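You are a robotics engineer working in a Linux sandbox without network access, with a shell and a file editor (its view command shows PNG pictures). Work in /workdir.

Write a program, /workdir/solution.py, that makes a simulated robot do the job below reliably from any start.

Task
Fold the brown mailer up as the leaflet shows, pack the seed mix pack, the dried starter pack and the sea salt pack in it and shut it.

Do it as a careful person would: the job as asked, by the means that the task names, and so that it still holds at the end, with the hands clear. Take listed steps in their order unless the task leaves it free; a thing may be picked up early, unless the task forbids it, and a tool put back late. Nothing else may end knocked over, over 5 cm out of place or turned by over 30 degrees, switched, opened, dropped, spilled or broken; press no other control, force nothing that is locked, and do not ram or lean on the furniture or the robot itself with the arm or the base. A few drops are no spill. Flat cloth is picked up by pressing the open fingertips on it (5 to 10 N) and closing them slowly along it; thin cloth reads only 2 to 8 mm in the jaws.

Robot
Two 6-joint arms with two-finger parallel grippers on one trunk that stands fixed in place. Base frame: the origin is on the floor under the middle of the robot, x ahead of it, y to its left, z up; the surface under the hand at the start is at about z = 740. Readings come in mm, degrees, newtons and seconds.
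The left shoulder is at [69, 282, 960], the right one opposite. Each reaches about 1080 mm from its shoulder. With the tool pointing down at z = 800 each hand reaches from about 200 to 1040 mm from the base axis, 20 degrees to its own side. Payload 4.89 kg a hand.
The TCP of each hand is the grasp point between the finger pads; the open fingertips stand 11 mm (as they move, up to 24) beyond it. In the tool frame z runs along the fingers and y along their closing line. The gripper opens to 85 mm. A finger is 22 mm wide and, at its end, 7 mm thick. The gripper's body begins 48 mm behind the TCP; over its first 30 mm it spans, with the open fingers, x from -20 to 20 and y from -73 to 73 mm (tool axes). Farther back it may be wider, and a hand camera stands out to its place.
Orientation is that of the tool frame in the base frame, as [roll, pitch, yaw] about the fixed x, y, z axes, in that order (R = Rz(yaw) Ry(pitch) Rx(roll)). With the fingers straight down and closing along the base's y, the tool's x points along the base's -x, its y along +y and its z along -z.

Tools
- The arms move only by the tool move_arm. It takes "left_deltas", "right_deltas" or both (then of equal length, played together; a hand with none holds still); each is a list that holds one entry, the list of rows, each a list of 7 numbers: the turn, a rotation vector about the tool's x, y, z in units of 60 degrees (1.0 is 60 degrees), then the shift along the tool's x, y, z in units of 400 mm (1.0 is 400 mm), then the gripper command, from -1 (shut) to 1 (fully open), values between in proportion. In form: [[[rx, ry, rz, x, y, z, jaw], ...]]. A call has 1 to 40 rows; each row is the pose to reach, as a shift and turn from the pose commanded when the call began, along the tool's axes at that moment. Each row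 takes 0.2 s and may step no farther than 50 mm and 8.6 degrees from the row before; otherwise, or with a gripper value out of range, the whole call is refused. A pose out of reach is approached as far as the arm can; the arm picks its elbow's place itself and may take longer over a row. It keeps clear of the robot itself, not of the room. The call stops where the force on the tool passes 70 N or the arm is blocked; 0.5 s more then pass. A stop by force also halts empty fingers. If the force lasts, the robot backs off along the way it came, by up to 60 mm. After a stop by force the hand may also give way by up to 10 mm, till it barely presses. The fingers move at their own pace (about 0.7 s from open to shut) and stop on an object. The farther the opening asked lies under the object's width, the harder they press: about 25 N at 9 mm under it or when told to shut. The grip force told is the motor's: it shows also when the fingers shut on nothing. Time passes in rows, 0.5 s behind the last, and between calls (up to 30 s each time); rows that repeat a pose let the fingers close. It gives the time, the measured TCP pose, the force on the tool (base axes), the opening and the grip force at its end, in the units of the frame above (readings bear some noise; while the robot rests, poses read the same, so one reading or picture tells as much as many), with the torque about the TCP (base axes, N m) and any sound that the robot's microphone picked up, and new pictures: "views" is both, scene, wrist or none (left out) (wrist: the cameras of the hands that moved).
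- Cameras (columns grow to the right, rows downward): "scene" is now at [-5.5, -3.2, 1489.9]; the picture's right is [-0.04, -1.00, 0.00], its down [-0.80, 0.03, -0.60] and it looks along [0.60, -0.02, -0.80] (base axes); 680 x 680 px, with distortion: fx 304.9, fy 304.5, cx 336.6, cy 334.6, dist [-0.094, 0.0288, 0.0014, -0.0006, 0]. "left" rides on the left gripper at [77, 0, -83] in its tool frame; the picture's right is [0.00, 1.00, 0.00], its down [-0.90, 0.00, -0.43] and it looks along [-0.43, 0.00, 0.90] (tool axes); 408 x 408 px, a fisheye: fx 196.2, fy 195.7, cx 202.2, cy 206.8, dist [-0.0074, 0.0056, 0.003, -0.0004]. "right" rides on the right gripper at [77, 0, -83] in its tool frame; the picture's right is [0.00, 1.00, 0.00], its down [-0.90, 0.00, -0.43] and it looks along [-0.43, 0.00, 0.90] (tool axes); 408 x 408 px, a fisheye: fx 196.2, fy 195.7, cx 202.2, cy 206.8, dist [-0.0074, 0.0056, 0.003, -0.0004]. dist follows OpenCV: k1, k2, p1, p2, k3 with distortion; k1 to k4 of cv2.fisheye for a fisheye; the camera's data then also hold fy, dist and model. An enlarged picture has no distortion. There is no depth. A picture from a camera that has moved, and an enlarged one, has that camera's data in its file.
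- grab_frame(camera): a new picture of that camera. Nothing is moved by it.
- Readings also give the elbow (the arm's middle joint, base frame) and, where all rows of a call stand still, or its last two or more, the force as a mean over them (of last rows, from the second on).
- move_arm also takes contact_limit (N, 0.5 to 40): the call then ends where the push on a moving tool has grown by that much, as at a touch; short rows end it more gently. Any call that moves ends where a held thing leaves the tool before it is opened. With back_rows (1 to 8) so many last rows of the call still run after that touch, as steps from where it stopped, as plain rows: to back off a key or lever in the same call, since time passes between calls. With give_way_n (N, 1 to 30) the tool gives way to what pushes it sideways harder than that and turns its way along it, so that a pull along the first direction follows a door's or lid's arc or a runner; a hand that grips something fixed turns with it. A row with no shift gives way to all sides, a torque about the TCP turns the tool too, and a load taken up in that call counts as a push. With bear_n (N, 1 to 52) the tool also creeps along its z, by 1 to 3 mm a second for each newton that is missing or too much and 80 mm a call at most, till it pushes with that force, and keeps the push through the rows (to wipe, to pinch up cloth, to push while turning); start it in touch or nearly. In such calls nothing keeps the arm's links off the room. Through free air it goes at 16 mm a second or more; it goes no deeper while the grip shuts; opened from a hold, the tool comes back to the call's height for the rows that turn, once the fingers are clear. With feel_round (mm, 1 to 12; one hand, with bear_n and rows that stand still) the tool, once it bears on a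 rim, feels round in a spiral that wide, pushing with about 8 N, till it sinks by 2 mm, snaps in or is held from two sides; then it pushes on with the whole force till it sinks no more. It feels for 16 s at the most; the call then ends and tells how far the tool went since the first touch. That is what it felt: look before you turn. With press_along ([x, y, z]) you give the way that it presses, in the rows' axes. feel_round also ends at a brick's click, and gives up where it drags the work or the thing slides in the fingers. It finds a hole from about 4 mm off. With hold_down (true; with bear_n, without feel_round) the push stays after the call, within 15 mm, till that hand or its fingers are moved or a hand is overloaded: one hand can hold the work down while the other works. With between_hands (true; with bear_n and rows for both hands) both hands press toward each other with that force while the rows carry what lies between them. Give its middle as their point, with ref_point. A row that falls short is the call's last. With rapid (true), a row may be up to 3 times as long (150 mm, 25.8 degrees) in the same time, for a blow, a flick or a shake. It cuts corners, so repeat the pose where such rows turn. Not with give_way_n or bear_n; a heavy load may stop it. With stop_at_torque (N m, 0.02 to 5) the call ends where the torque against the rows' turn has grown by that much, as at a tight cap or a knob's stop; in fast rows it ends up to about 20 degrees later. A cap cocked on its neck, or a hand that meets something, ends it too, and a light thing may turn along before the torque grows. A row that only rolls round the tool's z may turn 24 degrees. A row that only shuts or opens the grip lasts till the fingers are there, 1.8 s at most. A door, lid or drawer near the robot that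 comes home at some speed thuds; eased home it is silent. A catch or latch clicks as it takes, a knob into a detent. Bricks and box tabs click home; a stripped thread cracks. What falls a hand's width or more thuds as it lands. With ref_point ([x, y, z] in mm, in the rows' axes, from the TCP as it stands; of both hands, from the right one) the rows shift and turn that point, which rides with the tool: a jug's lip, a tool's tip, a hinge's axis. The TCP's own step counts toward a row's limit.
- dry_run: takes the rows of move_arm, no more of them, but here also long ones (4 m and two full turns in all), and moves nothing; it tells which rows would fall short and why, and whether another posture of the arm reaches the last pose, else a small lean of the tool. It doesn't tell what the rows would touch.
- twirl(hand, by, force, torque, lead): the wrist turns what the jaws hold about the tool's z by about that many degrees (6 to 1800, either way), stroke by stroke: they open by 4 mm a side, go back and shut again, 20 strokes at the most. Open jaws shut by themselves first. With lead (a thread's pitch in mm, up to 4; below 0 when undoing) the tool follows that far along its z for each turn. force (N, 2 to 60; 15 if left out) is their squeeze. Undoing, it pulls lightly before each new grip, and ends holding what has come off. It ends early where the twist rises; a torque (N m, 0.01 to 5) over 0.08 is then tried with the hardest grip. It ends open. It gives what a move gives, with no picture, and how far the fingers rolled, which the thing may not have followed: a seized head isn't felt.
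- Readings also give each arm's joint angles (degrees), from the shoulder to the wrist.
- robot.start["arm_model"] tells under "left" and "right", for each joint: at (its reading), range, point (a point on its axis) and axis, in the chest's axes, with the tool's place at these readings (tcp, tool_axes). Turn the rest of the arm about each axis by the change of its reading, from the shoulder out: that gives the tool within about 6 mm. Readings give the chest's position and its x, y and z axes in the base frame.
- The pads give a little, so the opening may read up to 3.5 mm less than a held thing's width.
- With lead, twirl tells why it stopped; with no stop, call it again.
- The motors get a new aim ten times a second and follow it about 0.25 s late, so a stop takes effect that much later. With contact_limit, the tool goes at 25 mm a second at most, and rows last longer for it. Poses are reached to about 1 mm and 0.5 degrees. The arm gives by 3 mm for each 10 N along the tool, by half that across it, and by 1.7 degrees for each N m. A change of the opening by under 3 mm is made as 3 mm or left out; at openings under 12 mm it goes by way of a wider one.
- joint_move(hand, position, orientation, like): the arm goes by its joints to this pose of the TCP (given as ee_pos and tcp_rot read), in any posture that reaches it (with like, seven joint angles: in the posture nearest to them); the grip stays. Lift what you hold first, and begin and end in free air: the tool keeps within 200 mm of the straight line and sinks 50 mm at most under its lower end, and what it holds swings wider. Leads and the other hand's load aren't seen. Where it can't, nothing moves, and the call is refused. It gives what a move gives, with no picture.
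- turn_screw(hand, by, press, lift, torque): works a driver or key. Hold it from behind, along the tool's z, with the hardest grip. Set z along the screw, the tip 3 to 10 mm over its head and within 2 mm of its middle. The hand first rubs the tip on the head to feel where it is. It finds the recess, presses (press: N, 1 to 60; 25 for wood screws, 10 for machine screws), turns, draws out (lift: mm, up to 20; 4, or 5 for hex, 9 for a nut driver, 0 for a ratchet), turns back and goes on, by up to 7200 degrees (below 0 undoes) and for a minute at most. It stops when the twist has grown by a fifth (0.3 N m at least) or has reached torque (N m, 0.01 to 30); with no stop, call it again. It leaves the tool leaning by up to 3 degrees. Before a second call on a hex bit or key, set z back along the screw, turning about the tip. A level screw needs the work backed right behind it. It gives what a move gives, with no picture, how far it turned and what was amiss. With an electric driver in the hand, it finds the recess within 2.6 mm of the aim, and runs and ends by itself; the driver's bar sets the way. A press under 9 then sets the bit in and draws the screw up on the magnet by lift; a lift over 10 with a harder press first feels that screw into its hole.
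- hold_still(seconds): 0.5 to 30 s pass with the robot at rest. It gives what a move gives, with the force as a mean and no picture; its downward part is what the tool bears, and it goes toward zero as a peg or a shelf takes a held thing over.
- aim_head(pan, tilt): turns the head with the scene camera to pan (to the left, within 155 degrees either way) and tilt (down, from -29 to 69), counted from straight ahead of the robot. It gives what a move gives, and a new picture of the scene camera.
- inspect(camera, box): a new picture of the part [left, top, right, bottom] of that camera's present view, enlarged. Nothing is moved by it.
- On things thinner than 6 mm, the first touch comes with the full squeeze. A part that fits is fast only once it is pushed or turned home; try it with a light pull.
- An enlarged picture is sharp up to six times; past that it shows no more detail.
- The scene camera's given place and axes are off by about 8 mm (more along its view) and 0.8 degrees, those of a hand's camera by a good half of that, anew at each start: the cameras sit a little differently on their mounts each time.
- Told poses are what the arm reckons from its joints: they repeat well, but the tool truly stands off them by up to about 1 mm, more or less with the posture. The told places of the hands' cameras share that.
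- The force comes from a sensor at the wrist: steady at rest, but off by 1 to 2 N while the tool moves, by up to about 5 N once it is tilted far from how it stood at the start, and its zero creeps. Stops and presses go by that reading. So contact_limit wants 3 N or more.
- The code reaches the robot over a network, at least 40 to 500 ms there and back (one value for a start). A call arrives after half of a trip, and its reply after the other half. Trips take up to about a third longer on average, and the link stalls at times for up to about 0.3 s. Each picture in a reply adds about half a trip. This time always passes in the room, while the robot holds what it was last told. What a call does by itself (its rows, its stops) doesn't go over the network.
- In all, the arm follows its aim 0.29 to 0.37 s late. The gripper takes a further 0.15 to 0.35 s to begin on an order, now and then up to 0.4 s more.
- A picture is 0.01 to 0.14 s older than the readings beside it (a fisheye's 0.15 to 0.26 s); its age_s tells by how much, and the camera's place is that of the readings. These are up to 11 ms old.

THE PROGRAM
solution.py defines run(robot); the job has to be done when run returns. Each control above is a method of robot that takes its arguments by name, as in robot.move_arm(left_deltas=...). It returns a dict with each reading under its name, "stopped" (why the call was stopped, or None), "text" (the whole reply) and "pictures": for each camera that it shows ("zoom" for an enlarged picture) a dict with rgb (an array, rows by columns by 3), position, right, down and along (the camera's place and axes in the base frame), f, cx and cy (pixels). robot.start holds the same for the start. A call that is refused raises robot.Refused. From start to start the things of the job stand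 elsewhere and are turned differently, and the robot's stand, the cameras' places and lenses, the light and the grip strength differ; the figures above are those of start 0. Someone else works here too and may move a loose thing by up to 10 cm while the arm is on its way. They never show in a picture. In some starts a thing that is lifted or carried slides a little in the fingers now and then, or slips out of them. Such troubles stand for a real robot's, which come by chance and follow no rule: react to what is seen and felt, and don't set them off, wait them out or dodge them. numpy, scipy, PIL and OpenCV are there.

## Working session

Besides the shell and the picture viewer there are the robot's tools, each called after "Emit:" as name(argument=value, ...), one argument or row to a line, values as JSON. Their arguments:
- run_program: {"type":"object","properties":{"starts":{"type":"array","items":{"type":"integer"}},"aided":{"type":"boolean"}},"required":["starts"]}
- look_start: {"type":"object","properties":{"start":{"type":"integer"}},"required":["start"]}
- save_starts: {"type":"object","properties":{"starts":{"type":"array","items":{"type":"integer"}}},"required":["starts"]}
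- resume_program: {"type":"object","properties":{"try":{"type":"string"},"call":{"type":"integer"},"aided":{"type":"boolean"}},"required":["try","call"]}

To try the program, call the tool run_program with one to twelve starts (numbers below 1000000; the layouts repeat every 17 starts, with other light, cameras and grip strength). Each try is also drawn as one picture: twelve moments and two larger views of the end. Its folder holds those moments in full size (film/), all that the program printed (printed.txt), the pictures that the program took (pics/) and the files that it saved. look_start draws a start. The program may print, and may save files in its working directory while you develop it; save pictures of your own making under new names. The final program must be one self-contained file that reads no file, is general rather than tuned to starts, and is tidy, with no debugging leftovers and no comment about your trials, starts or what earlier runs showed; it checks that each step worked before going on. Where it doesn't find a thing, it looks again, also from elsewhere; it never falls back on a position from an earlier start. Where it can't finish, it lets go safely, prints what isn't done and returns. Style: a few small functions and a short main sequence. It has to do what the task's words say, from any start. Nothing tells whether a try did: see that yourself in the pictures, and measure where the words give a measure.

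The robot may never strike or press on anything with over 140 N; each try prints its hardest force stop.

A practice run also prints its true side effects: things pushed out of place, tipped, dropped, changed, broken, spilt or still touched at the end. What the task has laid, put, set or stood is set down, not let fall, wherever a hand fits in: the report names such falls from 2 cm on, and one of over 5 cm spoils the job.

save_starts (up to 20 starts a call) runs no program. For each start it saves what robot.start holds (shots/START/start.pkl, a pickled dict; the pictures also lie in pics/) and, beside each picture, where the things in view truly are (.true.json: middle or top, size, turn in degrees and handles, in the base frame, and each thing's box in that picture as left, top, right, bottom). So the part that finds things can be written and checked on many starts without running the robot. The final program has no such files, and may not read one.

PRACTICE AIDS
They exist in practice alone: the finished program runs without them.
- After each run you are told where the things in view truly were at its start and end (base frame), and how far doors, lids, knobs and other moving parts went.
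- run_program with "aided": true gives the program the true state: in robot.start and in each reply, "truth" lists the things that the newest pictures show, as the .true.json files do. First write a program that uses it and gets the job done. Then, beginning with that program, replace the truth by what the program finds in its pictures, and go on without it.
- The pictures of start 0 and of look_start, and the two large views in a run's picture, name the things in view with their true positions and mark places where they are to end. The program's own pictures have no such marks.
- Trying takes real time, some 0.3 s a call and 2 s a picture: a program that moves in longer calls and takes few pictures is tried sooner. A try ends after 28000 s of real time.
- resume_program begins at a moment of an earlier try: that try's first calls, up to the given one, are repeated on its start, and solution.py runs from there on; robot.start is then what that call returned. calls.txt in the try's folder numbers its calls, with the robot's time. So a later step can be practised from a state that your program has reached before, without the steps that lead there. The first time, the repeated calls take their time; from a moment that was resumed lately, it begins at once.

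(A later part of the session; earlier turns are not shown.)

```bash
cd /workdir; cat src/b_vision.py src/c_rig.py
```

```text
# ---------------------------------------------------------------- vision

class View:
    """A picture with its camera. fix corrects the camera's place on its mount."""

    def __init__(self, picture, camera, mount, fixes):
        self.picture, self.camera, self.fixes = picture, camera, fixes
        self.eye = np.array(picture['position'], float)
        self.mount = pose(mount, self.eye)
        rgb = cv2.GaussianBlur(picture['rgb'].astype(np.float32), (0, 0), 0.7)
        self.log = np.log(rgb + 8)
        self.tint = rgb[..., 0] - rgb[..., 2]
        self.brown = self.log[..., 0] - self.log[..., 2]

    def project(self, points, fix=None):
        c, fix = self.picture, self.fixes[self.camera] if fix is None else fix
        error = pose(Rotation.from_rotvec(fix[3:], degrees=True).as_matrix(), fix[:3])
        points = apply(self.mount @ error @ np.linalg.inv(self.mount), points) - self.eye
        x, y, z = (points @ np.array(c[axis]) for axis in ('right', 'down', 'along'))
        d = c.get('dist', np.zeros(5))
        if c.get('model') == 'fisheye':
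            r = np.hypot(x, y) + 1e-9
            a = np.arctan2(r, z)
            k = a * (1 + d[0] * a**2 + d[1] * a**4 + d[2] * a**6 + d[3] * a**8) / r
            x, y = k * x, k * y
        else:
            x, y = x / z, y / z
            r = x * x + y * y
            k = 1 + d[0] * r + d[1] * r**2 + d[4] * r**3
            x, y = (k * x + 2 * d[2] * x * y + d[3] * (r + 2 * x * x),
                    k * y + 2 * d[3] * x * y + d[2] * (r + 2 * y * y))
        return np.stack([c['f'] * x + c['cx'], c.get('fy', c['f']) * y + c['cy']], -1)

    def grey(self):
        """The colour that grey things have in this picture."""
        lit = self.log.mean(2) > np.log(70)
        return np.median(self.log[lit & (self.brown < np.percentile(self.brown[lit], 40))], 0)

    def sample(self, image, points):
        """The image's values at an array (rows, columns, 3) of points; NaN outside the picture."""
        pixels = self.project(points).astype(np.float32)
        return cv2.remap(image, pixels, None, cv2.INTER_LINEAR, borderValue=[np.nan] * 3)


def grid(x, y, z):
    return np.stack(np.broadcast_arrays(x[:, None], y[None, :], z), -1).astype(float)


def outline(parts, sides=(LEFT, RIGHT), step=6):
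    """Points along the named parts of the outline, with their outward normals."""
    points, normals = [], []
    for side in sides:
        for height, corners in (OUTLINE[part] for part in parts):
            for a, b in zip(np.array(corners[:-1], float), np.array(corners[1:], float)):
                count = int(np.linalg.norm(b - a) / step)
                for x, y in a + np.outer(np.arange(count) + 0.5, b - a) / max(count, 1):
                    points.append((side * x, y, height))
                    normals.append(unit((side * (b - a)[1], (a - b)[0], 0)))
    return np.array(points), np.array(normals)


def silhouette(view, M, edges):
    """The edges in the base frame: of a face that the camera sees, its foot meets the table."""
    points, normals = apply(M, edges[0]), edges[1] @ M[:3, :3].T
    points[np.sum((view.eye - points) * normals, 1) > 0, 2] = TABLE
    return points, normals


def search(view, M, edges, span, turns, cell=3):
    """The pose within span and turns of M at which the edges best part brown from not brown."""
    steps = int(span / cell)
    half = steps + int(450 / cell)
    axis = np.arange(-half, half + 1) * cell
    brown = view.sample(view.brown, grid(M[0, 3] + axis, M[1, 3] + axis, TABLE))
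    brown = np.nan_to_num(np.clip(brown - np.nanpercentile(brown, 30), 0.1, 0.4), nan=0.1)
    best = -np.inf, M
    for turn in turns:
        points, normals = silhouette(view, M @ pose(rot(UP, turn), 0), edges)
        points = view.eye + (points - view.eye) * ((view.eye[2] - TABLE) / (view.eye[2] - points[:, 2:]))
        score = np.zeros((2 * steps + 1,) * 2, np.float32)
        for sign in (1, -1):
            cells = np.round((points - sign * 6 * normals - M[:3, 3]) / cell).astype(int) + half - steps
            for i, j, _ in cells:
                score += sign * brown[i:i + 2 * steps + 1, j:j + 2 * steps + 1]
        if score.max() > best[0]:
            shift = (np.array(np.unravel_index(score.argmax(), score.shape)) - steps) * cell
            best = score.max(), on_table(*(M[:2, 3] + shift), yaw_of(M) + turn)
    return best[1]


def edge_offsets(view, M, edges, span):
    """How far outside each edge point the brown really ends; NaN where it does not end near it."""
    points, normals = silhouette(view, M, edges)
    pixel = 1 / np.median(np.linalg.norm(view.project(points + normals) - view.project(points), axis=1))
    step = max(pixel, 0.8) / 2
    count = int(span / step) + 9
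    along = np.arange(-count, count + 1) * step
    rays = points[:, None] + along[:, None] * normals[:, None]
    brown, tint = view.sample(view.brown, rays), view.sample(view.tint, rays)
    offsets = np.full(len(points), np.nan)
    for i in np.flatnonzero(np.isfinite(brown).all(1)):
        k = np.argmax(np.convolve(tint[i], np.sign(np.arange(-8, 9)), 'valid'))
        near = tint[i, k:k + 17]
        if 0.25 < brown[i, k] - brown[i, k + 16] < 0.9 and 0 < k < len(along) - 17:
            offsets[i] = along[k] + step * (np.sum((near - near[-1]) / (near[0] - near[-1])) - 0.5)
    return offsets


def fit(views, M, edges, calibrate=False):
    """Refine M on the edges, and the cameras' places too if asked. Also gives the share that fits."""
    fixes = views[0].fixes
    cameras = sorted({view.camera for view in views}) if calibrate else []
    for span in (24, 16, 8, 4, 4) if calibrate else (10, 5, 3):
        seen = []
        for view in views:
            offsets = edge_offsets(view, M, edges, span)
            found = np.isfinite(offsets)
            points, normals = (a[found] for a in silhouette(view, M, edges))
            moved = points + offsets[found, None] * normals
            pixels = view.project(moved)
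            across = (view.project(moved + np.cross(normals, UP)) - pixels)[:, ::-1] * (1, -1)
            across /= np.sum(across * (view.project(moved + normals) - pixels), 1, keepdims=True)
            seen.append((view, apply(np.linalg.inv(M), points), pixels, across))

        def misfit(p):
            trial = dict(zip(cameras, p[3:].reshape(-1, 6)))
            T = on_table(*p[:3])
            rows = [np.sum((view.project(apply(T, points), trial.get(view.camera)) - pixels) * across, 1)
                    for view, points, pixels, across in seen]
            return np.concatenate(rows + [0.01 * (p - start)[:3]] + [f / (8, 8, 8, 1, 1, 1) for f in trial.values()])

        start = np.concatenate([M[:2, 3], [yaw_of(M)], *(fixes[camera] for camera in cameras)])
        p = least_squares(misfit, start, loss='cauchy', f_scale=span / 4).x
        M = on_table(*p[:3])
        fixes.update(zip(cameras, p[3:].reshape(-1, 6)))
    return M, min(np.mean(np.abs(edge_offsets(view, M, edges, 4)) < 2.5) for view in views)


def find_table_edge(view):
    """The x of the table's front edge: the first step in brightness that runs right across."""
    x = np.arange(680.0, 250, -1)
    light = view.sample(view.log.mean(2), grid(x, np.arange(-450.0, 450, 5), TABLE))
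    step = np.abs(np.nanmedian(light[:-6] - light[6:], 1))
    first = np.argmax(step > 0.08)
    return x[first + np.argmax(step[first:first + 10]) + 3] if first else None


def find_pack(view, name, x, y):
    """A pack's pose (x along its length) in the area x by y, from its coloured rim; or None."""
    channel, length, width = PACKS[name]
    x, y = np.arange(*x, 1.5), np.arange(*y, 1.5)
    colour = view.sample(view.log, grid(x, y, TABLE + 9))
    colour = np.nan_to_num(colour - view.grey())
    rim = colour[..., channel] - np.delete(colour, channel, 2).max(2) > (0.42, 0.17, 0.2)[channel]
    rim = cv2.morphologyEx(rim.astype(np.uint8), cv2.MORPH_CLOSE, np.ones((9, 9)))
    best = 22, None
    for contour in cv2.findContours(rim, cv2.RETR_EXTERNAL, cv2.CHAIN_APPROX_SIMPLE)[0]:
        (j, i), sides, angle = cv2.minAreaRect(contour)
        error = np.hypot(1.5 * max(sides) - length - 4, 1.5 * min(sides) - width - 4)
        if error < best[0]:
            best = error, on_table(x[0] + 1.5 * i, y[0] + 1.5 * j, 90 * (sides[0] > sides[1]) - angle)
    return best[1]


# ---------------------------------------------------------------- the robot

def reach(jaw):
    """How far the fingertips stand beyond the TCP at this opening."""
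    return np.sqrt(57.15**2 - (jaw / 2 - 5.3)**2) - 33.2


def lean(angle, side):
    """The way from the fingertips to the wrist, leaning out to one side."""
    return np.array([side * sin(angle), 0, cos(angle)])


class Rig:
    """The robot and what it knows: the mailer's pose M, the table's edge, its cameras' true places.

    A waypoint is (pose of the TCP in the base frame, opening of the jaws).
    """

    def __init__(self, robot):
        self.robot, self.last = robot, robot.start
        self.aim = {side: (self.measured(side), self.width(side)) for side in HAND}
        self.fixes = {camera: np.zeros(6) for camera in ('scene', 'left', 'right')}
        self.M = on_table(0, 0, -90)
        self.edge = self.scene = None
        self.clicks = 0

    def measured(self, side):
        R = Rotation.from_euler('xyz', self.last[HAND[side] + '_tcp_rot'], degrees=True).as_matrix()
        return pose(R, self.last[HAND[side] + '_ee_pos'])

    def width(self, side):
        return self.last[HAND[side] + '_width']

    def force(self, side):
        return np.array(self.last[HAND[side] + '_force']) @ self.M[:3, :3]

    def tip(self, side):
        return apply(np.linalg.inv(self.M) @ self.measured(side), (0, 0, reach(self.width(side))))

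    def at(self, point, back=UP, camera=(0, -1, 0), spot=(0, 0), jaw=0, frame=None):
        """The waypoint that puts a spot (tool x, y) of the fingertips' plane on a point.

        back is the way to the wrist, camera the side on which the hand's camera stands out.
        """
        z = -unit(back)
        x = unit(camera - z * np.dot(camera, z))
        R = np.column_stack([x, np.cross(z, x), z])
        return (self.M if frame is None else frame) @ pose(R, point - R @ (*spot, reach(jaw))), jaw

    def shifted(self, waypoint, shift):
        return pose(np.eye(3), self.M[:3, :3] @ shift) @ waypoint[0], waypoint[1]

    def move(self, side, way, **options):
        return self.move_all({side: way}, **options)

    def move_all(self, ways, step=40, carrying=False, **options):
        """Take the hands through their waypoints together. False if a touch or a loss ended it."""
        rows = {side: [self.aim[side]] for side in ways}
        for goals in zip(*(way if isinstance(way, list) else [way] for way in ways.values())):
            starts = [rows[side][-1][0] for side in ways]
            gaps = np.array([gap(start, goal[0]) for start, goal in zip(starts, goals)])
            count = max(1, int(np.ceil((gaps / (step, 8)).max())))
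            for side, start, (goal, jaw) in zip(ways, starts, goals):
                rows[side] += [(blend(start, goal, (i + 1) / count), jaw) for i in range(count)]
        for first in range(1, len(rows[side]), 40):
            stopped = self.play({side: r[first:first + 40] for side, r in rows.items()}, options)
            if 'held thing left' in stopped and not carrying:
                done = first + int(stopped.split('row ')[1].split()[0]) - 1
                return self.move_all({side: r[done:] for side, r in rows.items()}, step, **options)
            if 'held thing left' in stopped or (stopped and 'contact_limit' in options):
                return False
            if stopped or 'out of reach' in self.last['text']:
                raise Failed('a move fell short: ' + (stopped or 'out of reach'))
        return True

    def play(self, rows, options):
        """One call of move_arm; gives why it stopped, or ''."""
        deltas = {}
        for side, way in rows.items():
            T = self.aim[side][0]
            deltas[HAND[side] + '_deltas'] = [[
                [*(turn_between(T, goal) / np.radians(60)).tolist(),
                 *((goal[:3, 3] - T[:3, 3]) @ T[:3, :3] / 400).tolist(), float(min(jaw / 42.5 - 1, 1))]
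                for goal, jaw in way]]
        self.last = self.robot.move_arm(**deltas, **options)
        self.clicks += self.last['text'].partition('heard:')[2].count('click')
        for side, way in rows.items():
            (goal, jaw), measured = way[-1], self.measured(side)
            if self.last['stopped'] or 'bear_n' in options:
                goal = measured
            elif np.linalg.norm(self.force(side)) < 3:
                goal = measured if gap(goal, measured)[0] > 2.5 else blend(goal, measured, 0.4)
            self.aim[side] = goal, jaw
        return self.last['stopped'] or ''

    def press(self, side, force, jaw, rows=4, **options):
        """Bear straight down with this force from where the hand stands."""
        T = self.aim[side][0]
        self.play({side: [(T, jaw)] * rows}, dict(options, bear_n=force, press_along=(-T[2, :3]).tolist()))

    def rise(self, side, height=160):
        if self.tip(side)[2] < height - 5:
            self.move(side, self.shifted(self.aim[side], UP * (height - self.tip(side)[2])))

    def scene_view(self, point, half=115):
        """An enlarged picture of the scene camera round a point of the base frame."""
        u, v = np.clip(self.scene.project(point), half, len(self.scene.log) - half).astype(int).tolist()
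        reply = self.robot.inspect(camera='scene', box=[u - half, v - half, u + half, v + half])
        return View(reply['pictures']['zoom'], 'scene', np.eye(3), self.fixes)

    def hand_view(self, side, way):
        """Go that way, come to rest and take a picture with the hand's camera."""
        self.move(side, way + way[-1:] * 3)
        reply = self.robot.grab_frame(camera=HAND[side])
        return View(reply['pictures'][HAND[side]], HAND[side], self.measured(side)[:3, :3], self.fixes)
```

```bash
cd /workdir; cat src/d_setup.py
```

```text
# ---------------------------------------------------------------- finding the things

BASE = on_table(0, 0, 0)
NEAR = np.array([-1.0, 0.0, 0.0])
MIDDLE = np.array([0.0, 58.0, 0.0])


def clear_view(rig, x=450):
    """Both hands up and out to their sides."""
    for side in HAND:
        rig.rise(side)
    rig.move_all({side: [rig.at((x, -520 * side, 270), camera=NEAR, jaw=85, frame=BASE)] * 2 for side in HAND})


def calibrate(rig):
    """Measure the cameras' true places on the flat mailer, seen with each hand turned three ways."""
    x, y, _ = apply(rig.M, MIDDLE)
    views, before = [rig.scene_view((x, y, TABLE))], dict(rig.fixes)
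    for side in HAND:
        for back, out, turn in ((0, 220, -1), (70, 70, 0), (0, -80, 1)):
            point = min(x, 720) - back, -side * max(out - side * y, -80), 200
            camera = (0, side * turn, 0) if turn else NEAR
            views.append(rig.hand_view(side, [rig.at(point, camera=camera, jaw=85, frame=BASE)]))
        clear_view(rig)
    M, share = fit(views, rig.M, outline(FLAT), calibrate=True)
    if share > 0.4:
        rig.M = M
    else:
        rig.fixes.update(before)
    return share > 0.4


def survey(rig):
    """Find the flat mailer and the table's edge."""
    for x, tilt in ((450, 50), (350, 45), (520, 55)):
        clear_view(rig, x)
        rig.scene = View(rig.robot.aim_head(pan=0, tilt=tilt)['pictures']['scene'], 'scene', np.eye(3), rig.fixes)
        wide = rig.scene_view((650, 0, TABLE), 230)
        M = search(wide, on_table(650, 0, 0), outline(FLAT, step=12), 320, range(0, 360, 3), 4)
        rig.M, share = fit([wide], M, outline(FLAT))
        if share > 0.25 and calibrate(rig):
            rig.edge = find_table_edge(wide)
            if rig.edge:
                return
    raise Failed('the flat mailer was not found')


def locate(rig, parts, sides=(LEFT, RIGHT)):
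    """Find the mailer anew by these parts of its outline; gives how far it has moved."""
    edges = outline(parts, sides)
    for attempt in range(3):
        view = rig.scene_view(apply(rig.M, MIDDLE), 140 if attempt else 115)
        M = search(view, rig.M, edges, 130, range(-45, 46, 3)) if attempt else rig.M
        M, share = fit([view], M, edges)
        if share > (0.4 if attempt else 0.6):
            moved, rig.M = gap(M, rig.M), M
            return moved[0] + 2 * moved[1]
        if attempt:
            clear_view(rig)
    raise Failed('the mailer is lost from sight')


def packs_on_table(rig):
    """The poses of the packs that the scene camera sees on the table."""
    packs = {}
    for y in (380, -380, 0):
        view = rig.scene_view((rig.edge + 200, y, TABLE), 115)
        for name in PACKS.keys() - packs.keys():
            P = find_pack(view, name, (rig.edge - 30, rig.edge + 560), (y - 290, y + 290))
            if P is not None:
                packs[name] = P
        if len(packs) == len(PACKS):
            break
    return packs


# ---------------------------------------------------------------- handling the packs

def side_of(P):
    return LEFT if P[1, 3] > 0 else RIGHT


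def pick(rig, side, name, P, depth=5):
    """Grip a pack across its width and lift it just clear of the others. False if it is not there."""
    width = PACKS[name][2]
    way = [rig.at((*P[:2, 3], 160), camera=NEAR, jaw=width + 24, frame=BASE)]
    for attempt in range(4):
        view = rig.hand_view(side, way)
        seen = find_pack(view, name, P[0, 3] + (-150, 150), P[1, 3] + (-150, 150))
        if seen is None:
            return False
        steady, P = attempt and gap(seen, P)[0] < 5, seen

        def over(z, jaw=width + 24):
            return rig.at((0, 0, z), camera=(-np.sign(P[0, 0]), 0, 0), jaw=jaw, frame=P)

        way = [over(65)]
        if steady:
            break
    rig.move(side, over(24))
    if not rig.move(side, over(depth + 4), step=6, contact_limit=9):
        return False
    grip = over(depth, width)[0]
    rig.move(side, [(grip, width + 10)] * 2 + [(grip, width - 6)] * 5)
    return carry(rig, side, name, [rig.shifted(rig.aim[side], 21 * UP)], step=12)


def carry(rig, side, name, way, **options):
    """Take a gripped pack along the waypoints. False if it is no longer in the jaws."""
    width = PACKS[name][2]
    rig.move(side, [(T, width - 6) for T, _ in way], carrying=True, **options)
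    return abs(rig.width(side) - width + 0.5) < 3 and 'held thing left' not in (rig.last['stopped'] or '')


def let_go(rig, side, jaw):
    rig.move(side, [(rig.aim[side][0], jaw)] * 4)


def free_spot(rig, P, others, swept):
    """The nearest place on the same side of the table that is out of everything's way."""
    spots = grid(rig.edge + np.arange(70.0, 340, 15), np.sign(P[1, 3]) * np.arange(370.0, 475, 15), TABLE)
    for spot in sorted(spots.reshape(-1, 3), key=lambda spot: np.linalg.norm(spot - P[:3, 3])):
        if nearest(spot, swept) > 80 and all(np.linalg.norm(spot - Q[:3, 3]) > 125 for Q in others):
            return spot
    raise Failed('there is no free place for a pack')


def nearest(point, points):
    return np.linalg.norm(points - point, axis=1).min()


def make_room(rig):
    """Move aside the packs that lie where the mailer will be turned and folded."""
    for attempt in range(9):
        clear_view(rig, 450 if attempt % 2 == 0 else 350)
        locate(rig, FLAT)
        packs = packs_on_table(rig)
        swept = np.vstack([apply(M, outline(FLAT)[0]) for M in tow_path(rig)])
        near = [name for name, P in packs.items() if abs(P[1, 3]) < 340 or nearest(P[:3, 3], swept) < 60]
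        if not near and len(packs) == len(PACKS):
            return
        for name in near[:1]:
            P = packs.pop(name)
            side, width = side_of(P), PACKS[name][2]
            spot = free_spot(rig, P, packs.values(), swept)
            way = [rig.at((*spot[:2], z), camera=NEAR, jaw=width, frame=BASE) for z in (26, 5.5)]
            if pick(rig, side, name, P) and carry(rig, side, name, way[:1], step=25):
                carry(rig, side, name, way[1:], step=6)
            let_go(rig, side, width + 20)
    raise Failed('the packs could not all be found and moved aside')


# ---------------------------------------------------------------- turning the flat mailer

TOW_POINTS = [(side * x, y) for side in HAND for x, y in ((220, 0), (135, -98), (122, 208), (0, 290))]


def fold_place(rig):
    """Where the mailer is folded: lid away from the robot, front wall over the table's edge."""
    return on_table(rig.edge + 92, 0, -90)


def tow_path(rig):
    """The poses on the way to the folding place: first shifted, then turned about the middle."""
    start, end = apply(rig.M, MIDDLE), apply(fold_place(rig), MIDDLE)
    turn = (-90 - yaw_of(rig.M) + 180) % 360 - 180
    path = [(middle, 0) for middle in np.linspace(start, end, 2 + int(np.linalg.norm(end - start) / 20))]
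    path += [(end, angle) for angle in np.linspace(0, turn, 2 + int(abs(turn) / 5))[1:]]
    return [on_table(*middle[:2], yaw_of(rig.M) + angle) @ pose(np.eye(3), -MIDDLE) for middle, angle in path]


def tow(rig):
    """Press a fingertip of each hand on the mailer and tow it a stretch of its way."""
    path = tow_path(rig)[:9]

    def merit(pair):
        left, right = (np.array([apply(M, (*point, 0)) for M in path]) for point in pair)
        x = np.c_[left[:, 0], right[:, 0]]
        good = (x.min(1) > rig.edge + 18) & (x.max(1) < 860) & (left[:, 1] - right[:, 1] > 220)
        return np.argmin(np.append(good, False)), np.linalg.norm(left[0] - right[0])

    pair = max(((a, b) for a in TOW_POINTS for b in TOW_POINTS), key=merit)
    points = dict(zip((LEFT, RIGHT), pair))
    poses = path[:max(merit(pair)[0], 1)]

    def finger(side, M, z):
        return rig.at((*apply(M, (*points[side], 0))[:2], z), camera=NEAR, frame=BASE)

    rig.move_all({side: [finger(side, rig.M, z) for z in (90, 22)] for side in HAND})
    rig.move_all({side: finger(side, rig.M, 0) for side in HAND}, step=5, contact_limit=5)
    rig.move_all({side: [rig.aim[side]] * 3 for side in HAND}, bear_n=12)
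    rig.move_all({side: [finger(side, M, rig.tip(side)[2]) for M in poses] for side in HAND}, step=20)
    rig.move_all({side: rig.shifted(rig.aim[side], 90 * UP) for side in HAND})
    rig.M = poses[-1]
    return pair


def place_mailer(rig):
    for attempt in range(16):
        locate(rig, FLAT)
        x, y = rig.M[:2, 3] - fold_place(rig)[:2, 3]
        if abs(x) < 7 and abs(y) < 25 and gap(rig.M, fold_place(rig))[1] < 2.5:
            return
        tow(rig)
    raise Failed("the mailer could not be brought to the table's edge")
```

```bash
cd /workdir; cat src/e_fold.py src/f_pack.py src/g_lid.py
```

```text
# ---------------------------------------------------------------- folding the box

def park(rig, side):
    rig.rise(side)
    rig.move(side, rig.at((side * 230, 0, 170), lean(10, side)))


def hold(rig, side, point, parts, force=30, back=UP, jaw=60):
    """Pin the mailer to the table with one hand, and see where it lies now."""
    for attempt in range(3):
        rig.rise(side)
        rig.move(side, [rig.at((*point, z), back, jaw=jaw) for z in (160, 14)])
        rig.move(side, rig.at((*point, -1), back, jaw=jaw), step=3, contact_limit=3)
        rig.press(side, force, jaw, hold_down=True)
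        if locate(rig, parts) < 12:
            return
    raise Failed('the mailer could not be held down')


def feel_edge(rig, side, start, inward, on_top):
    """Feel for the card's edge from just outside it; gives where it was met, relative to start."""
    rig.move(side, rig.shifted(start, -7 * inward + 6 * on_top * UP))
    if on_top:
        rig.move(side, rig.shifted(start, -7 * inward - 4 * UP), step=2, contact_limit=3)
    free = rig.force(side)
    for depth in np.arange(-3.4, 8, 1.4):
        height = rig.aim[side][0][2, 3] - start[0][2, 3]
        rig.move(side, [rig.shifted(start, depth * inward + height * UP)] * 3, step=2,
                 **({'bear_n': 1.5} if on_top else {}))
        if (free - rig.force(side)) @ inward > 3:
            break
    return (rig.measured(side) - start[0])[:3, 3] @ rig.M[:3, :3]


def pry(rig, side, start, inward, length, top=60, on_top=True):
    """Lift a flat panel by friction on its cut edge, along its arc. Gives where its edge was."""
    inward = np.array(inward, float)
    for attempt in range(3):
        found = feel_edge(rig, side, start, inward, on_top)

        def arc(angle, push=2):
            return rig.shifted(start, found + length * inward + (length - push) * (sin(angle) * UP - cos(angle) * inward))

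        rig.move(side, [arc(0, 1.4)] * 2 + [arc(angle) for angle in (5, 14, 25, 37, 49, 60) if angle <= top])
        lifted = rig.force(side) @ (sin(top) * UP - cos(top) * inward) > 2
        if on_top or not lifted:
            rig.move(side, rig.shifted(rig.aim[side], -(length * (1 - cos(top)) + 14) * inward))
        if lifted:
            break
    return found


def lies_flat(rig, x, y):
    """Whether there is still card at this place of the flat mailer."""
    view = rig.scene_view(apply(rig.M, MIDDLE))
    patch = np.arange(-6.0, 7, 3)
    brown = view.sample(view.brown, apply(rig.M, grid(x + patch, y + patch, CARD)))
    return np.nanmedian(brown) > np.percentile(view.brown, 20) + 0.3


def crease_back_ear(rig, side):
    """Fold a back ear right over, so that it springs back to about upright."""
    def finger(x, z, tilt=0):
        return rig.at((side * x, 96, z), lean(tilt, side), (side, 0, 0), (-11, 0))

    up = [finger(106.4 + 59 * cos(a), max(3, 59 * sin(a) - 16)) for a in range(20, 91, 10)]
    over = [finger(105 + 45 * cos(a) + 1.4 * sin(a), 1.4 + 45 * sin(a) - 1.4 * cos(a), (a - 90) / 4)
            for a in (*range(100, 161, 10), 168)]
    for attempt in range(3):
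        rig.rise(side, 100)
        rig.move(side, finger(175, 100))
        pry(rig, side, finger(164, 0), (-side, 0, 0), 59)
        rig.move(side, [finger(172, 12), finger(170, 3)] + up + over, step=10)
        rig.move(side, over[::-1] + [finger(125, 45), finger(135, 45)], step=12)
        park(rig, side)
        if not lies_flat(rig, side * 150, 85):
            return
    raise Failed('a back ear would not come up')


def crease_front_wall(rig):
    """Lift the front wall where it juts over the table's edge and fold it well past upright."""
    def finger(y, z):
        return rig.at((30, y, z), spot=(-11, 0))

    def on_wall(a):
        point = 30, -64 - 56 * cos(a) - 1.4 * sin(a), 1.4 + 56 * sin(a) - 1.4 * cos(a)
        return rig.at(point, lean(np.interp(a, (60, 110), (0, 18)), RIGHT), spot=(-11, 0))

    for attempt in range(3):
        rig.move(RIGHT, [rig.shifted(finger(-150, 120), (150, 0, 0)), finger(-150, 80), finger(-145, 10)])
        hinge = -63 + pry(rig, RIGHT, finger(-135, -13), (0, 1, 0), 71, 25, on_top=False)[1]
        up = [finger(hinge - 71 * cos(a), min(56, 71 * sin(a) - 15)) for a in range(30, 81, 5)]
        rig.move(RIGHT, up + [on_wall(a) for a in (*range(100, 146, 10), 146)], step=8)
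        rig.move(RIGHT, [on_wall(a) for a in range(146, 89, -10)] + [finger(-100, 50)], step=10)
        park(rig, RIGHT)
        if not lies_flat(rig, 60, -120):
            return
    raise Failed('the front wall would not come up')


def crease_front_ear(rig, side):
    """Sweep a front ear inward and squeeze it against the standing front wall."""
    def jaws(x, pad, jaw, z=42):
        return rig.at((side * x, -64 + pad - jaw / 2, z), lean(18, side), (side, 0, 0), jaw=jaw)

    rig.rise(side, 100)
    rig.move(side, [jaws(150, -55, 0, 100), jaws(150, -55, 0)])
    rig.move(side, [jaws(150, -20, 0), jaws(152, 3, 0), jaws(141, 20, 0)] + [jaws(141, 20, 50)] * 4
             + [jaws(80, 20, 50)], step=10)
    closing = [jaws(80, 10 + 2 * i, 10 + 8 * i) for i in range(4, 0, -1)]
    rig.move(side, closing + [jaws(80, 10, 11)] * 5)
    rig.move(side, closing[::-1] + [jaws(80, 20, 50)] * 4 + [jaws(140, 20, 50), jaws(145, 20, 50, 100)], step=10)


def crease_side(rig, side):
    """Lift a side panel and fold it past upright, so that it stays off the table."""
    def finger(x, z, tilt=45):
        return rig.at((side * x, 0, z), lean(tilt, side), spot=(0, side * 7.25))

    for attempt in range(3):
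        rig.rise(side)
        rig.move(side, rig.at((side * 270, 0, 110)))
        pry(rig, side, finger(255, 0, 0), (-side, 0, 0), 72)
        rig.move(side, [finger(270, 40, 38), finger(266, 11, 38), finger(240, 11, 38), finger(225, 30, 42),
                        finger(196, 84), finger(152, 112), finger(105, 118), finger(75, 108)], step=10)
        rig.move(side, [finger(105, 120), finger(152, 112), finger(200, 90), finger(250, 90), finger(250, 150)], step=20)
        if not lies_flat(rig, side * 245, -40):
            return
    raise Failed('a side wall would not come up')


def stand_walls(rig):
    """Draw the back wall up with the left hand and hold both walls upright by their left ears."""
    def jaws(y, z, tilt, jaw=85, spot=42.5):
        return rig.at((-103, y, z), lean(8, LEFT) + (0, sin(tilt), 0), (-1, 0, 0), (0, spot), jaw)

    rig.rise(LEFT)
    rig.move(LEFT, [jaws(142, 110, 12), jaws(142, 28, 12)])
    rig.move(LEFT, [jaws(64 + 67.6 * cos(a) - 27 * sin(a), 1.4 + 67.6 * sin(a) + 27 * cos(a), 12)
                    for a in range(0, 86, 5)], step=8)
    rig.move(LEFT, [jaws(0, 72, 0, 85, 0)] * 2, step=3)
    for jaw in (70, 55, 40):
        rig.move(LEFT, [jaws((85 - jaw) / 18, 83.5 - reach(jaw), 0, jaw, 0)] * 4)


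def roll_side(rig, side):
    """Roll a side panel over the ears and down inside the box."""
    def jaws(x, z, tilt=45, jaw=64):
        return rig.at((side * x, 0, z), lean(tilt, side), spot=(0, side * jaw / 2), jaw=jaw)

    rig.rise(side)
    rig.move(side, [jaws(250, 200), jaws(245, 90)])
    rig.move(side, [jaws(202, 81), jaws(157, 108), jaws(110, 115), jaws(85, 110, 46), jaws(68, 101, 46),
                    jaws(59, 89, 37), jaws(55, 77, 27, 63), jaws(57, 62, 18, 56), jaws(63, 50, 11, 48)], step=9)


def lock_side(rig, side):
    """Squeeze the doubled wall together and press it down with the palm till its tabs click home."""
    def jaws(z, jaw):
        return rig.at((side * 110, -15, z), (0, sin(12), cos(12)), spot=(0, -side * jaw / 2), jaw=jaw)

    def shut(z):
        return [(jaws(z, 9)[0], 0)] * 3

    rig.clicks = 0
    stages = (42, 44), (35, 38), (28, 32), (22, 28), (22, 22), (22, 16), (22, 10)
    rig.move(side, [jaws(*stage) for stage in stages for _ in range(3)] + shut(22))
    for z in (12, 20, 12, 20):
        if rig.width(side) > 11:
            rig.move(side, shut(z))
    rig.move(side, shut(11), step=5)
    for attempt in range(5):
        for jaw in (0, 12):
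            rig.press(side, 38, jaw, rows=6)
        if rig.clicks:
            break
    rig.press(side, 30, 15, rows=6)
    rig.move(side, [jaws(22, 16)] * 2, step=8)
    if not rig.clicks:
        raise Failed('the tabs of a side wall would not click home')


def clamp_side(rig, side):
    rig.move(side, [rig.at((side * 104.5, 0, 22), jaw=20)] + [rig.at((side * 104.5, 0, 22))] * 5)


def fold_box(rig):
    for side in (RIGHT, LEFT):
        hold(rig, -side, (-side * 30, 100), FLAT[:3] + FLAT[4:])
        crease_back_ear(rig, side)
        park(rig, -side)
    hold(rig, LEFT, (-25, 30), ('side', 'lid'), 35, (0, sin(30), cos(30)), 85)
    crease_front_wall(rig)
    locate(rig, ('side', 'lid'))
    crease_front_ear(rig, RIGHT)
    park(rig, RIGHT)
    park(rig, LEFT)
    hold(rig, RIGHT, (25, 30), ('side', 'lid'), 35, (0, sin(30), cos(30)), 85)
    crease_front_ear(rig, LEFT)
    park(rig, LEFT)
    park(rig, RIGHT)
    hold(rig, LEFT, (-20, 0), ('side', 'lid'))
    crease_side(rig, RIGHT)
    park(rig, LEFT)
    hold(rig, RIGHT, (25, 0), ('lid',), 35)
    stand_walls(rig)
    roll_side(rig, RIGHT)
    lock_side(rig, RIGHT)
    clamp_side(rig, RIGHT)
    crease_side(rig, LEFT)
    roll_side(rig, LEFT)
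    lock_side(rig, LEFT)
    let_go(rig, RIGHT, 24)
    for side in HAND:
        park(rig, side)


# ---------------------------------------------------------------- packing

def packs_in_box(rig, side):
    """The poses of the packs that a hand's camera sees inside the box."""
    rig.rise(side)
    view = rig.hand_view(side, [rig.at((side * 200, 0, 160), jaw=85), rig.at((0, 3, 150), jaw=85)])
    x, y = rig.M[:2, 3]
    seen = {name: find_pack(view, name, (x - 75, x + 75), (y - 115, y + 115)) for name in PACKS}
    park(rig, side)
    return {name: P for name, P in seen.items() if P is not None}


def put_in(rig, side, name, P, place):
    """Carry a pack over the side wall and set it down at its place across the box."""
    width, tilt = PACKS[name][2], 16 * np.sign(place)

    def over(x, z, tilt=tilt):
        return rig.at((x, 3, z + width / 2 * abs(sin(tilt))), lean(tilt, LEFT), jaw=width)

    if not pick(rig, side, name, P, 5 if place else 7):
        return let_go(rig, side, width + 24)
    x, y, _ = apply(np.linalg.inv(rig.M), P[:3, 3])
    way = [over(side * 250, 30, 0), over(side * 230, 105), over(0.6 * place, 105), over(0.9 * place, 45)]
    if abs(x) < 250:
        way.insert(0, rig.at((side * 250, y, 30), jaw=width))
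    if carry(rig, side, name, way, step=25):
        carry(rig, side, name, [over(place, 8.3 if place else 20.5)], step=6, contact_limit=10)
    let_go(rig, side, width + 4)
    if abs(rig.tip(side)[0]) < 100:
        rig.move(side, [(over(x, z)[0], width + 4) for x, z in ((0.9 * place, 45), (0.5 * place, 150))], step=15)


def pack_box(rig):
    for name, place in zip(PACKS, (58, -58, 0)):
        side = LEFT
        for attempt in range(4):
            clear_view(rig)
            locate(rig, FOLDED)
            P = packs_on_table(rig).get(name)
            if P is not None:
                side = side_of(P)
                put_in(rig, side, name, P, place)
            if name in packs_in_box(rig, side):
                break
        else:
            raise Failed(f'the {name} pack is not in the box')


# ---------------------------------------------------------------- shutting the lid

def lid_point(x, along, inside, tilt):
    """A point of the lid, this far along it from its hinge and off it inward, the lid tilted forward."""
    return np.array([x, 65.5 - along * sin(tilt) - inside * cos(tilt), 72.4 + along * cos(tilt) - inside * sin(tilt)])


def flap_point(x, along, bend, tilt, outside=1.4):
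    return lid_point(x, 124.6 + along * cos(bend) + outside * sin(bend), along * sin(bend) - outside * cos(bend), tilt)


def at_wing(rig, side, bend, jaw=0, tilt=0, back=0):
    """The waypoint for pinching a wing of the lid from its upper, outer edge."""
    R = rot((1, 0, 0), tilt)
    out = R @ (side * cos(bend), -sin(bend), 0)
    to_wrist = out * sin(26) + R @ UP * cos(26)
    return rig.at(lid_point(side * 97, 80, -1, tilt) + 42 * out + back * to_wrist, to_wrist, out, jaw=jaw)


def take_wing(rig, side):
    for attempt in range(3):
        rig.rise(side, 290)
        rig.move(side, [at_wing(rig, side, 0, 50, back=back) for back in (120, 60, 0)])
        rig.move(side, [at_wing(rig, side, 0, 20)] * 2 + [at_wing(rig, side, 0)] * 5)
        if 1.5 < rig.width(side) < 6:
            return
        rig.move(side, [at_wing(rig, side, 0, 85)] * 4 + [at_wing(rig, side, 0, 85, back=120)])
    raise Failed('a wing of the lid could not be taken')


def crease_flap(rig):
    """Fold the tuck flap forward while the left hand steadies the lid."""
    def finger(bend, off=0):
        spot = 11 if bend < 90 else 11 - (bend - 90) * 2.2, -6
        return rig.at(flap_point(-75, 50, bend, -0.5, 1.4 + off), lean(15, RIGHT), spot=spot)

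    rig.move(RIGHT, [rig.at((150, 20, 300), lean(15, RIGHT)), rig.shifted(finger(0, 15), (15, 0, 55)), finger(0, 15)])
    rig.move(RIGHT, [finger(bend) for bend in range(0, 101, 10)], step=10)
    rig.move(RIGHT, [finger(bend) for bend in range(90, 29, -10)] + [rig.shifted(finger(30), (20, 0, 60))], step=12)
    rig.move(RIGHT, rig.at((200, 66, 310), lean(20, RIGHT)))


def lower_lid(rig):
    """Fold both wings in, shifting the box to where the wrists have room, and bring the lid half down."""
    shift = np.array([0, max(590 - rig.M[0, 3], 20), 0])
    rig.move_all({side: [rig.shifted(at_wing(rig, side, bend), shift * bend / 91) for bend in range(7, 92, 6)]
                  for side in HAND})
    rig.M = rig.M @ pose(np.eye(3), shift)
    rig.move_all({side: [at_wing(rig, side, 91, tilt=tilt) for tilt in range(2, 47, 4)] for side in HAND})


def leave_wing(rig, side):
    rig.move(side, [at_wing(rig, side, 91, 16, 46)] * 4)
    clear = at_wing(rig, side, 91, 16, 46, back=85)
    rig.move(side, [clear, rig.shifted(clear, (side * 60, 0, 40)), rig.at((side * 170, -60, 230), lean(30, side))], step=25)


def start_wings(rig):
    """Let go of the wings one by one and push the lid on, so that the side walls keep them in."""
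    def finger(tilt, off=0):
        return rig.at(lid_point(20, 105, -1.4 - off, tilt), lean(25, RIGHT), spot=(11, -6))

    leave_wing(rig, RIGHT)
    rig.move(RIGHT, [finger(44, 50), finger(44, 14)])
    rig.move(RIGHT, finger(44, 3), step=4)
    leave_wing(rig, LEFT)
    rig.move(RIGHT, [finger(tilt) for tilt in range(46, 63, 4)], step=6)
    rig.move(RIGHT, [finger(tilt) for tilt in range(58, 33, -6)] + [finger(35, 30)], step=10)


def tuck_flap(rig):
    """With the right hand behind the box, fold the flap under and push the lid home with the left."""
    def backstop(y, z):
        return rig.at((5, y, z), (0.42, 0.38, 1), spot=(11, 0), jaw=85)

    def span(front, tilt, off=0):
        """One fingertip at front, the other on the lid."""
        rear = lid_point(-10, 85, -1.4 - off, tilt)
        back = np.cross((1, 0, 0), unit(rear - front)) - (0.36, 0, 0)
        return rig.at((front + rear) / 2, back, (-1, 0, 0), (11, 0), np.linalg.norm(rear - front))

    def on_flap(bend, tilt, off=0, above=2):
        return span(flap_point(-10, 46, bend, tilt, 1.4 + off), tilt, above)

    rig.move(RIGHT, [backstop(95, 170), backstop(82, 42)])
    rig.move(RIGHT, backstop(67, 42), step=4)
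    rig.move(LEFT, [rig.shifted(on_flap(45, 40), 70 * UP)] * 2 + [on_flap(45, 40, 8, 6)])
    rig.move(LEFT, [on_flap(bend, 46) for bend in (50, 60, 70, 80, 90, 98, 106, 113) for _ in range(2)], step=8)
    rig.move(LEFT, [on_flap(113, tilt, above=0) for tilt in (50, 54, 58, 61, 64)])
    home = (66, -60, 83), (69, -68, 82), (74, -76, 81), (80, -80, 80), (85, -82, 78), (90, -82, 76), (92, -82, 74)
    rig.move(LEFT, [span(np.array([-10.0, y, z]), tilt) for tilt, y, z in home], step=4)
    rig.move(LEFT, rig.shifted(rig.aim[LEFT], 30 * UP), step=6)
    rig.move(RIGHT, [backstop(85, 55), backstop(95, 170)])


def shut_lid(rig):
    clear_view(rig)
    locate(rig, FOLDED)
    take_wing(rig, LEFT)
    crease_flap(rig)
    take_wing(rig, RIGHT)
    lower_lid(rig)
    start_wings(rig)
    tuck_flap(rig)
    for side in HAND:
        park(rig, side)
```

```bash
cd /workdir; cat dev/b.sh dev/r.sh dev/l.sh dev/p.sh dev/wrap.py dev/e.py
```

```text
#!/bin/bash
# dev build: src + wrapper + experiment
cd /workdir; cat src/[a-y]_*.py dev/wrap.py ${1:-dev/e.py} > solution.py; python3 -c "import ast;ast.parse(open('solution.py').read())"
#!/bin/bash
# r.sh run_prefix call : dev build that resumes with the state saved at that call (use begin(robot, trace, *RESUME))
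cd /workdir; f=$(ls -d runs/$1* | tail -1)/state.txt; st=$(awk -v n=$2 '$1==n' $f | tail -1 | cut -d' ' -f2-)
[ -z "$st" ] && echo NO STATE && exit 1
dev/b.sh; echo "RESUME = $2, json.loads('''$st''')" >> solution.py
#!/bin/bash
# l.sh run_dir_prefix from to : call log
cd /workdir; f=$(ls -d runs/$1* | tail -1)/log.txt; awk -v a=${2:-0} -v b=${3:-9999} '{if(substr($1,1,1)=="c")n=substr($1,2)+0; if(n>=a&&n<=b)print}' $f | sed 's/  */ /g; s/\[ /[/g'
#!/bin/bash
# printed.txt of every start of the last run (or of the run given)
cd /workdir; n=${1:-$(ls runs | tail -1 | cut -d_ -f1)}; for d in runs/${n}_*; do echo $d; cat $d/printed.txt | cut -c1-260 | sed 's/  */ /g; s/\[ /[/g'; done

# ======================= dev wrapper =======================
import json, time as _time
np.set_printoptions(precision=1, suppress=True, linewidth=220)
class Spy:
    def __init__(self, robot, n=0): self._r, self.n = robot, n
    def __getattr__(self, k):
        f = getattr(self._r, k)
        if k in ('start', 'Refused'): return f
        def call(**a):
            r = f(**a); self.n += 1
            if 'truth' in r and r['truth']: self.truth = {t['name'].replace('brown mailer ', ''): t for t in r['truth']}
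            for l in r['text'].split('\n'):
                if any(w in l for w in ('sound', 'click', 'short', 'heard', 'thud', 'crack')): log('   !! c%d %s' % (self.n, l[:160]), True)
            return r
        return call
def log(t, show=False):
    open('log.txt', 'a').write(t + '\n')
    if show: print(t)
_play = Rig.play
def play(self, rows, o):
    st = _play(self, rows, o)
    for s in rows:
        T, j = rows[s][-1]; goal = apply(np.linalg.inv(self.M) @ T, (0, 0, reach(j)))
        log('c%d t%.0f %s n%d %s goal %s at %s w%.1f F%s %s' % (self.robot.n, self.last['clock'], HAND[s][0], len(rows[s]), ','.join('%s=%s' % (k[:4], v) for k, v in o.items() if k != 'press_along'), goal, self.tip(s), self.width(s), self.force(s), st[30:70]))
    return st
Rig.play = play
_fit = fit
def fit(views, M, edges, calibrate=False):
    r = _fit(views, M, edges, calibrate); log('   fit %s %.1f share %.2f' % (r[0][:2, 3], yaw_of(r[0]), r[1])); return r
HIDE = []
def state(rig):
    return dict(M=rig.M.tolist(), edge=rig.edge, fixes={k: v.tolist() for k, v in rig.fixes.items()}, jaw=[float(rig.aim[s][1]) for s in (LEFT, RIGHT)])
def report(rig, tag):
    if AIDED and rig.scene is not None:
        rig.robot.truth = {}
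        rig.scene_view(apply(rig.M, (0, 30, 50)), 100)
        T = rig.robot.truth; m = T.get('brown mailer'); out = ''
        if m:
            y = m['yaw']
            for a, b in (('right inner wall', 'left inner wall'), ('right outer wall', 'left outer wall')):
                if a in T and b in T:
                    d = np.subtract(T[a]['pivot'], T[b]['pivot']); y = np.degrees(np.arctan2(d[1], d[0])); break
            out = 'true in M %s %.1f tilt %s |' % (apply(np.linalg.inv(rig.M), m['centre'])[:2], (y - yaw_of(rig.M) + 180) % 360 - 180, m.get('tilt'))
        out += ' '.join('%s=%.0f' % (''.join(w[0] for w in n.split()).upper(), t['now']) for n, t in sorted(T.items()) if 'now' in t and abs(t['now']) > 1.5 and not any(w in n for w in HIDE))
        for w in ('right', 'left'):
            a = [T.get(w + k, {}).get('now') for k in (' outer wall', ' wall top', ' inner wall')]
            if None not in a and sum(a) > 240:
                a = np.cumsum(a); out += ' tab%s(%.1f,%.1f)' % (w[0], 108 + np.dot((71, 7, 72), cos(a)), 1.35 + np.dot((71, 7, 72), sin(a)))
        tag += ' ' + out
    log('c%d t%.0f %s' % (rig.robot.n, rig.last['clock'], tag), True)
    open('state.txt', 'a').write('%d %s\n' % (rig.robot.n, json.dumps(state(rig))))
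def traced(name):
    f = globals()[name]
    def g(rig, *a, **k):
        label = '%s%s' % (name, tuple(x for x in a if isinstance(x, (int, str))) or '')
        try: r = f(rig, *a, **k)
        except Exception as e:
            report(rig, label + ' RAISED %s' % str(e)[:120]); raise
        report(rig, label + ('' if r is None or isinstance(r, np.ndarray) else ' -> %s' % (list(r) if isinstance(r, dict) else r,))); return r
    globals()[name] = g
def begin(robot, trace, n=0, st=None):
    global AIDED
    AIDED = 'truth' in robot.start
    for name in trace.split(): traced(name)
    rig = Rig(Spy(robot, n))
    if st:
        rig.M, rig.edge = np.array(st['M']), st['edge']; rig.fixes.update({k: np.array(v) for k, v in st['fixes'].items()})
        for s, j in zip((LEFT, RIGHT), st['jaw']): rig.aim[s] = rig.aim[s][0], j
        rig.scene = View(rig.robot.grab_frame(camera='scene')['pictures']['scene'], 'scene', np.eye(3), rig.fixes)
    return rig
import pickle
_calibrate = calibrate
def calibrate(rig):
    global fit
    keep = fit
    def spy(views, M, edges, calibrate=False):
        if calibrate: pickle.dump(dict(views=[(v.picture, v.camera, v.mount[:3, :3]) for v in views], M=M, truth=getattr(rig.robot, 'truth', None)), open('calib%d.pkl' % rig.robot.n, 'wb'))
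        return keep(views, M, edges, calibrate)
    fit = spy
    try: return _calibrate(rig)
    finally: fit = keep
def run(robot):
    import traceback
    try: go(robot)
    except Failed as e: print('FAILED', e)
    except Exception: print(traceback.format_exc()[-600:])
def go(robot):
    rig = begin(robot, 'crease_side stand_walls roll_side lock_side put_in packs_in_box take_wing crease_flap lower_lid start_wings tuck_flap shut_lid', *RESUME)
    HIDE.append('ear')
    lock_side(rig, RIGHT)
    clamp_side(rig, RIGHT)
    crease_side(rig, LEFT)
    roll_side(rig, LEFT)
    lock_side(rig, LEFT)
    let_go(rig, RIGHT, 24)
    for side in HAND: park(rig, side)
    pack_box(rig); HIDE.extend(['outer','top','inner']); shut_lid(rig)
```

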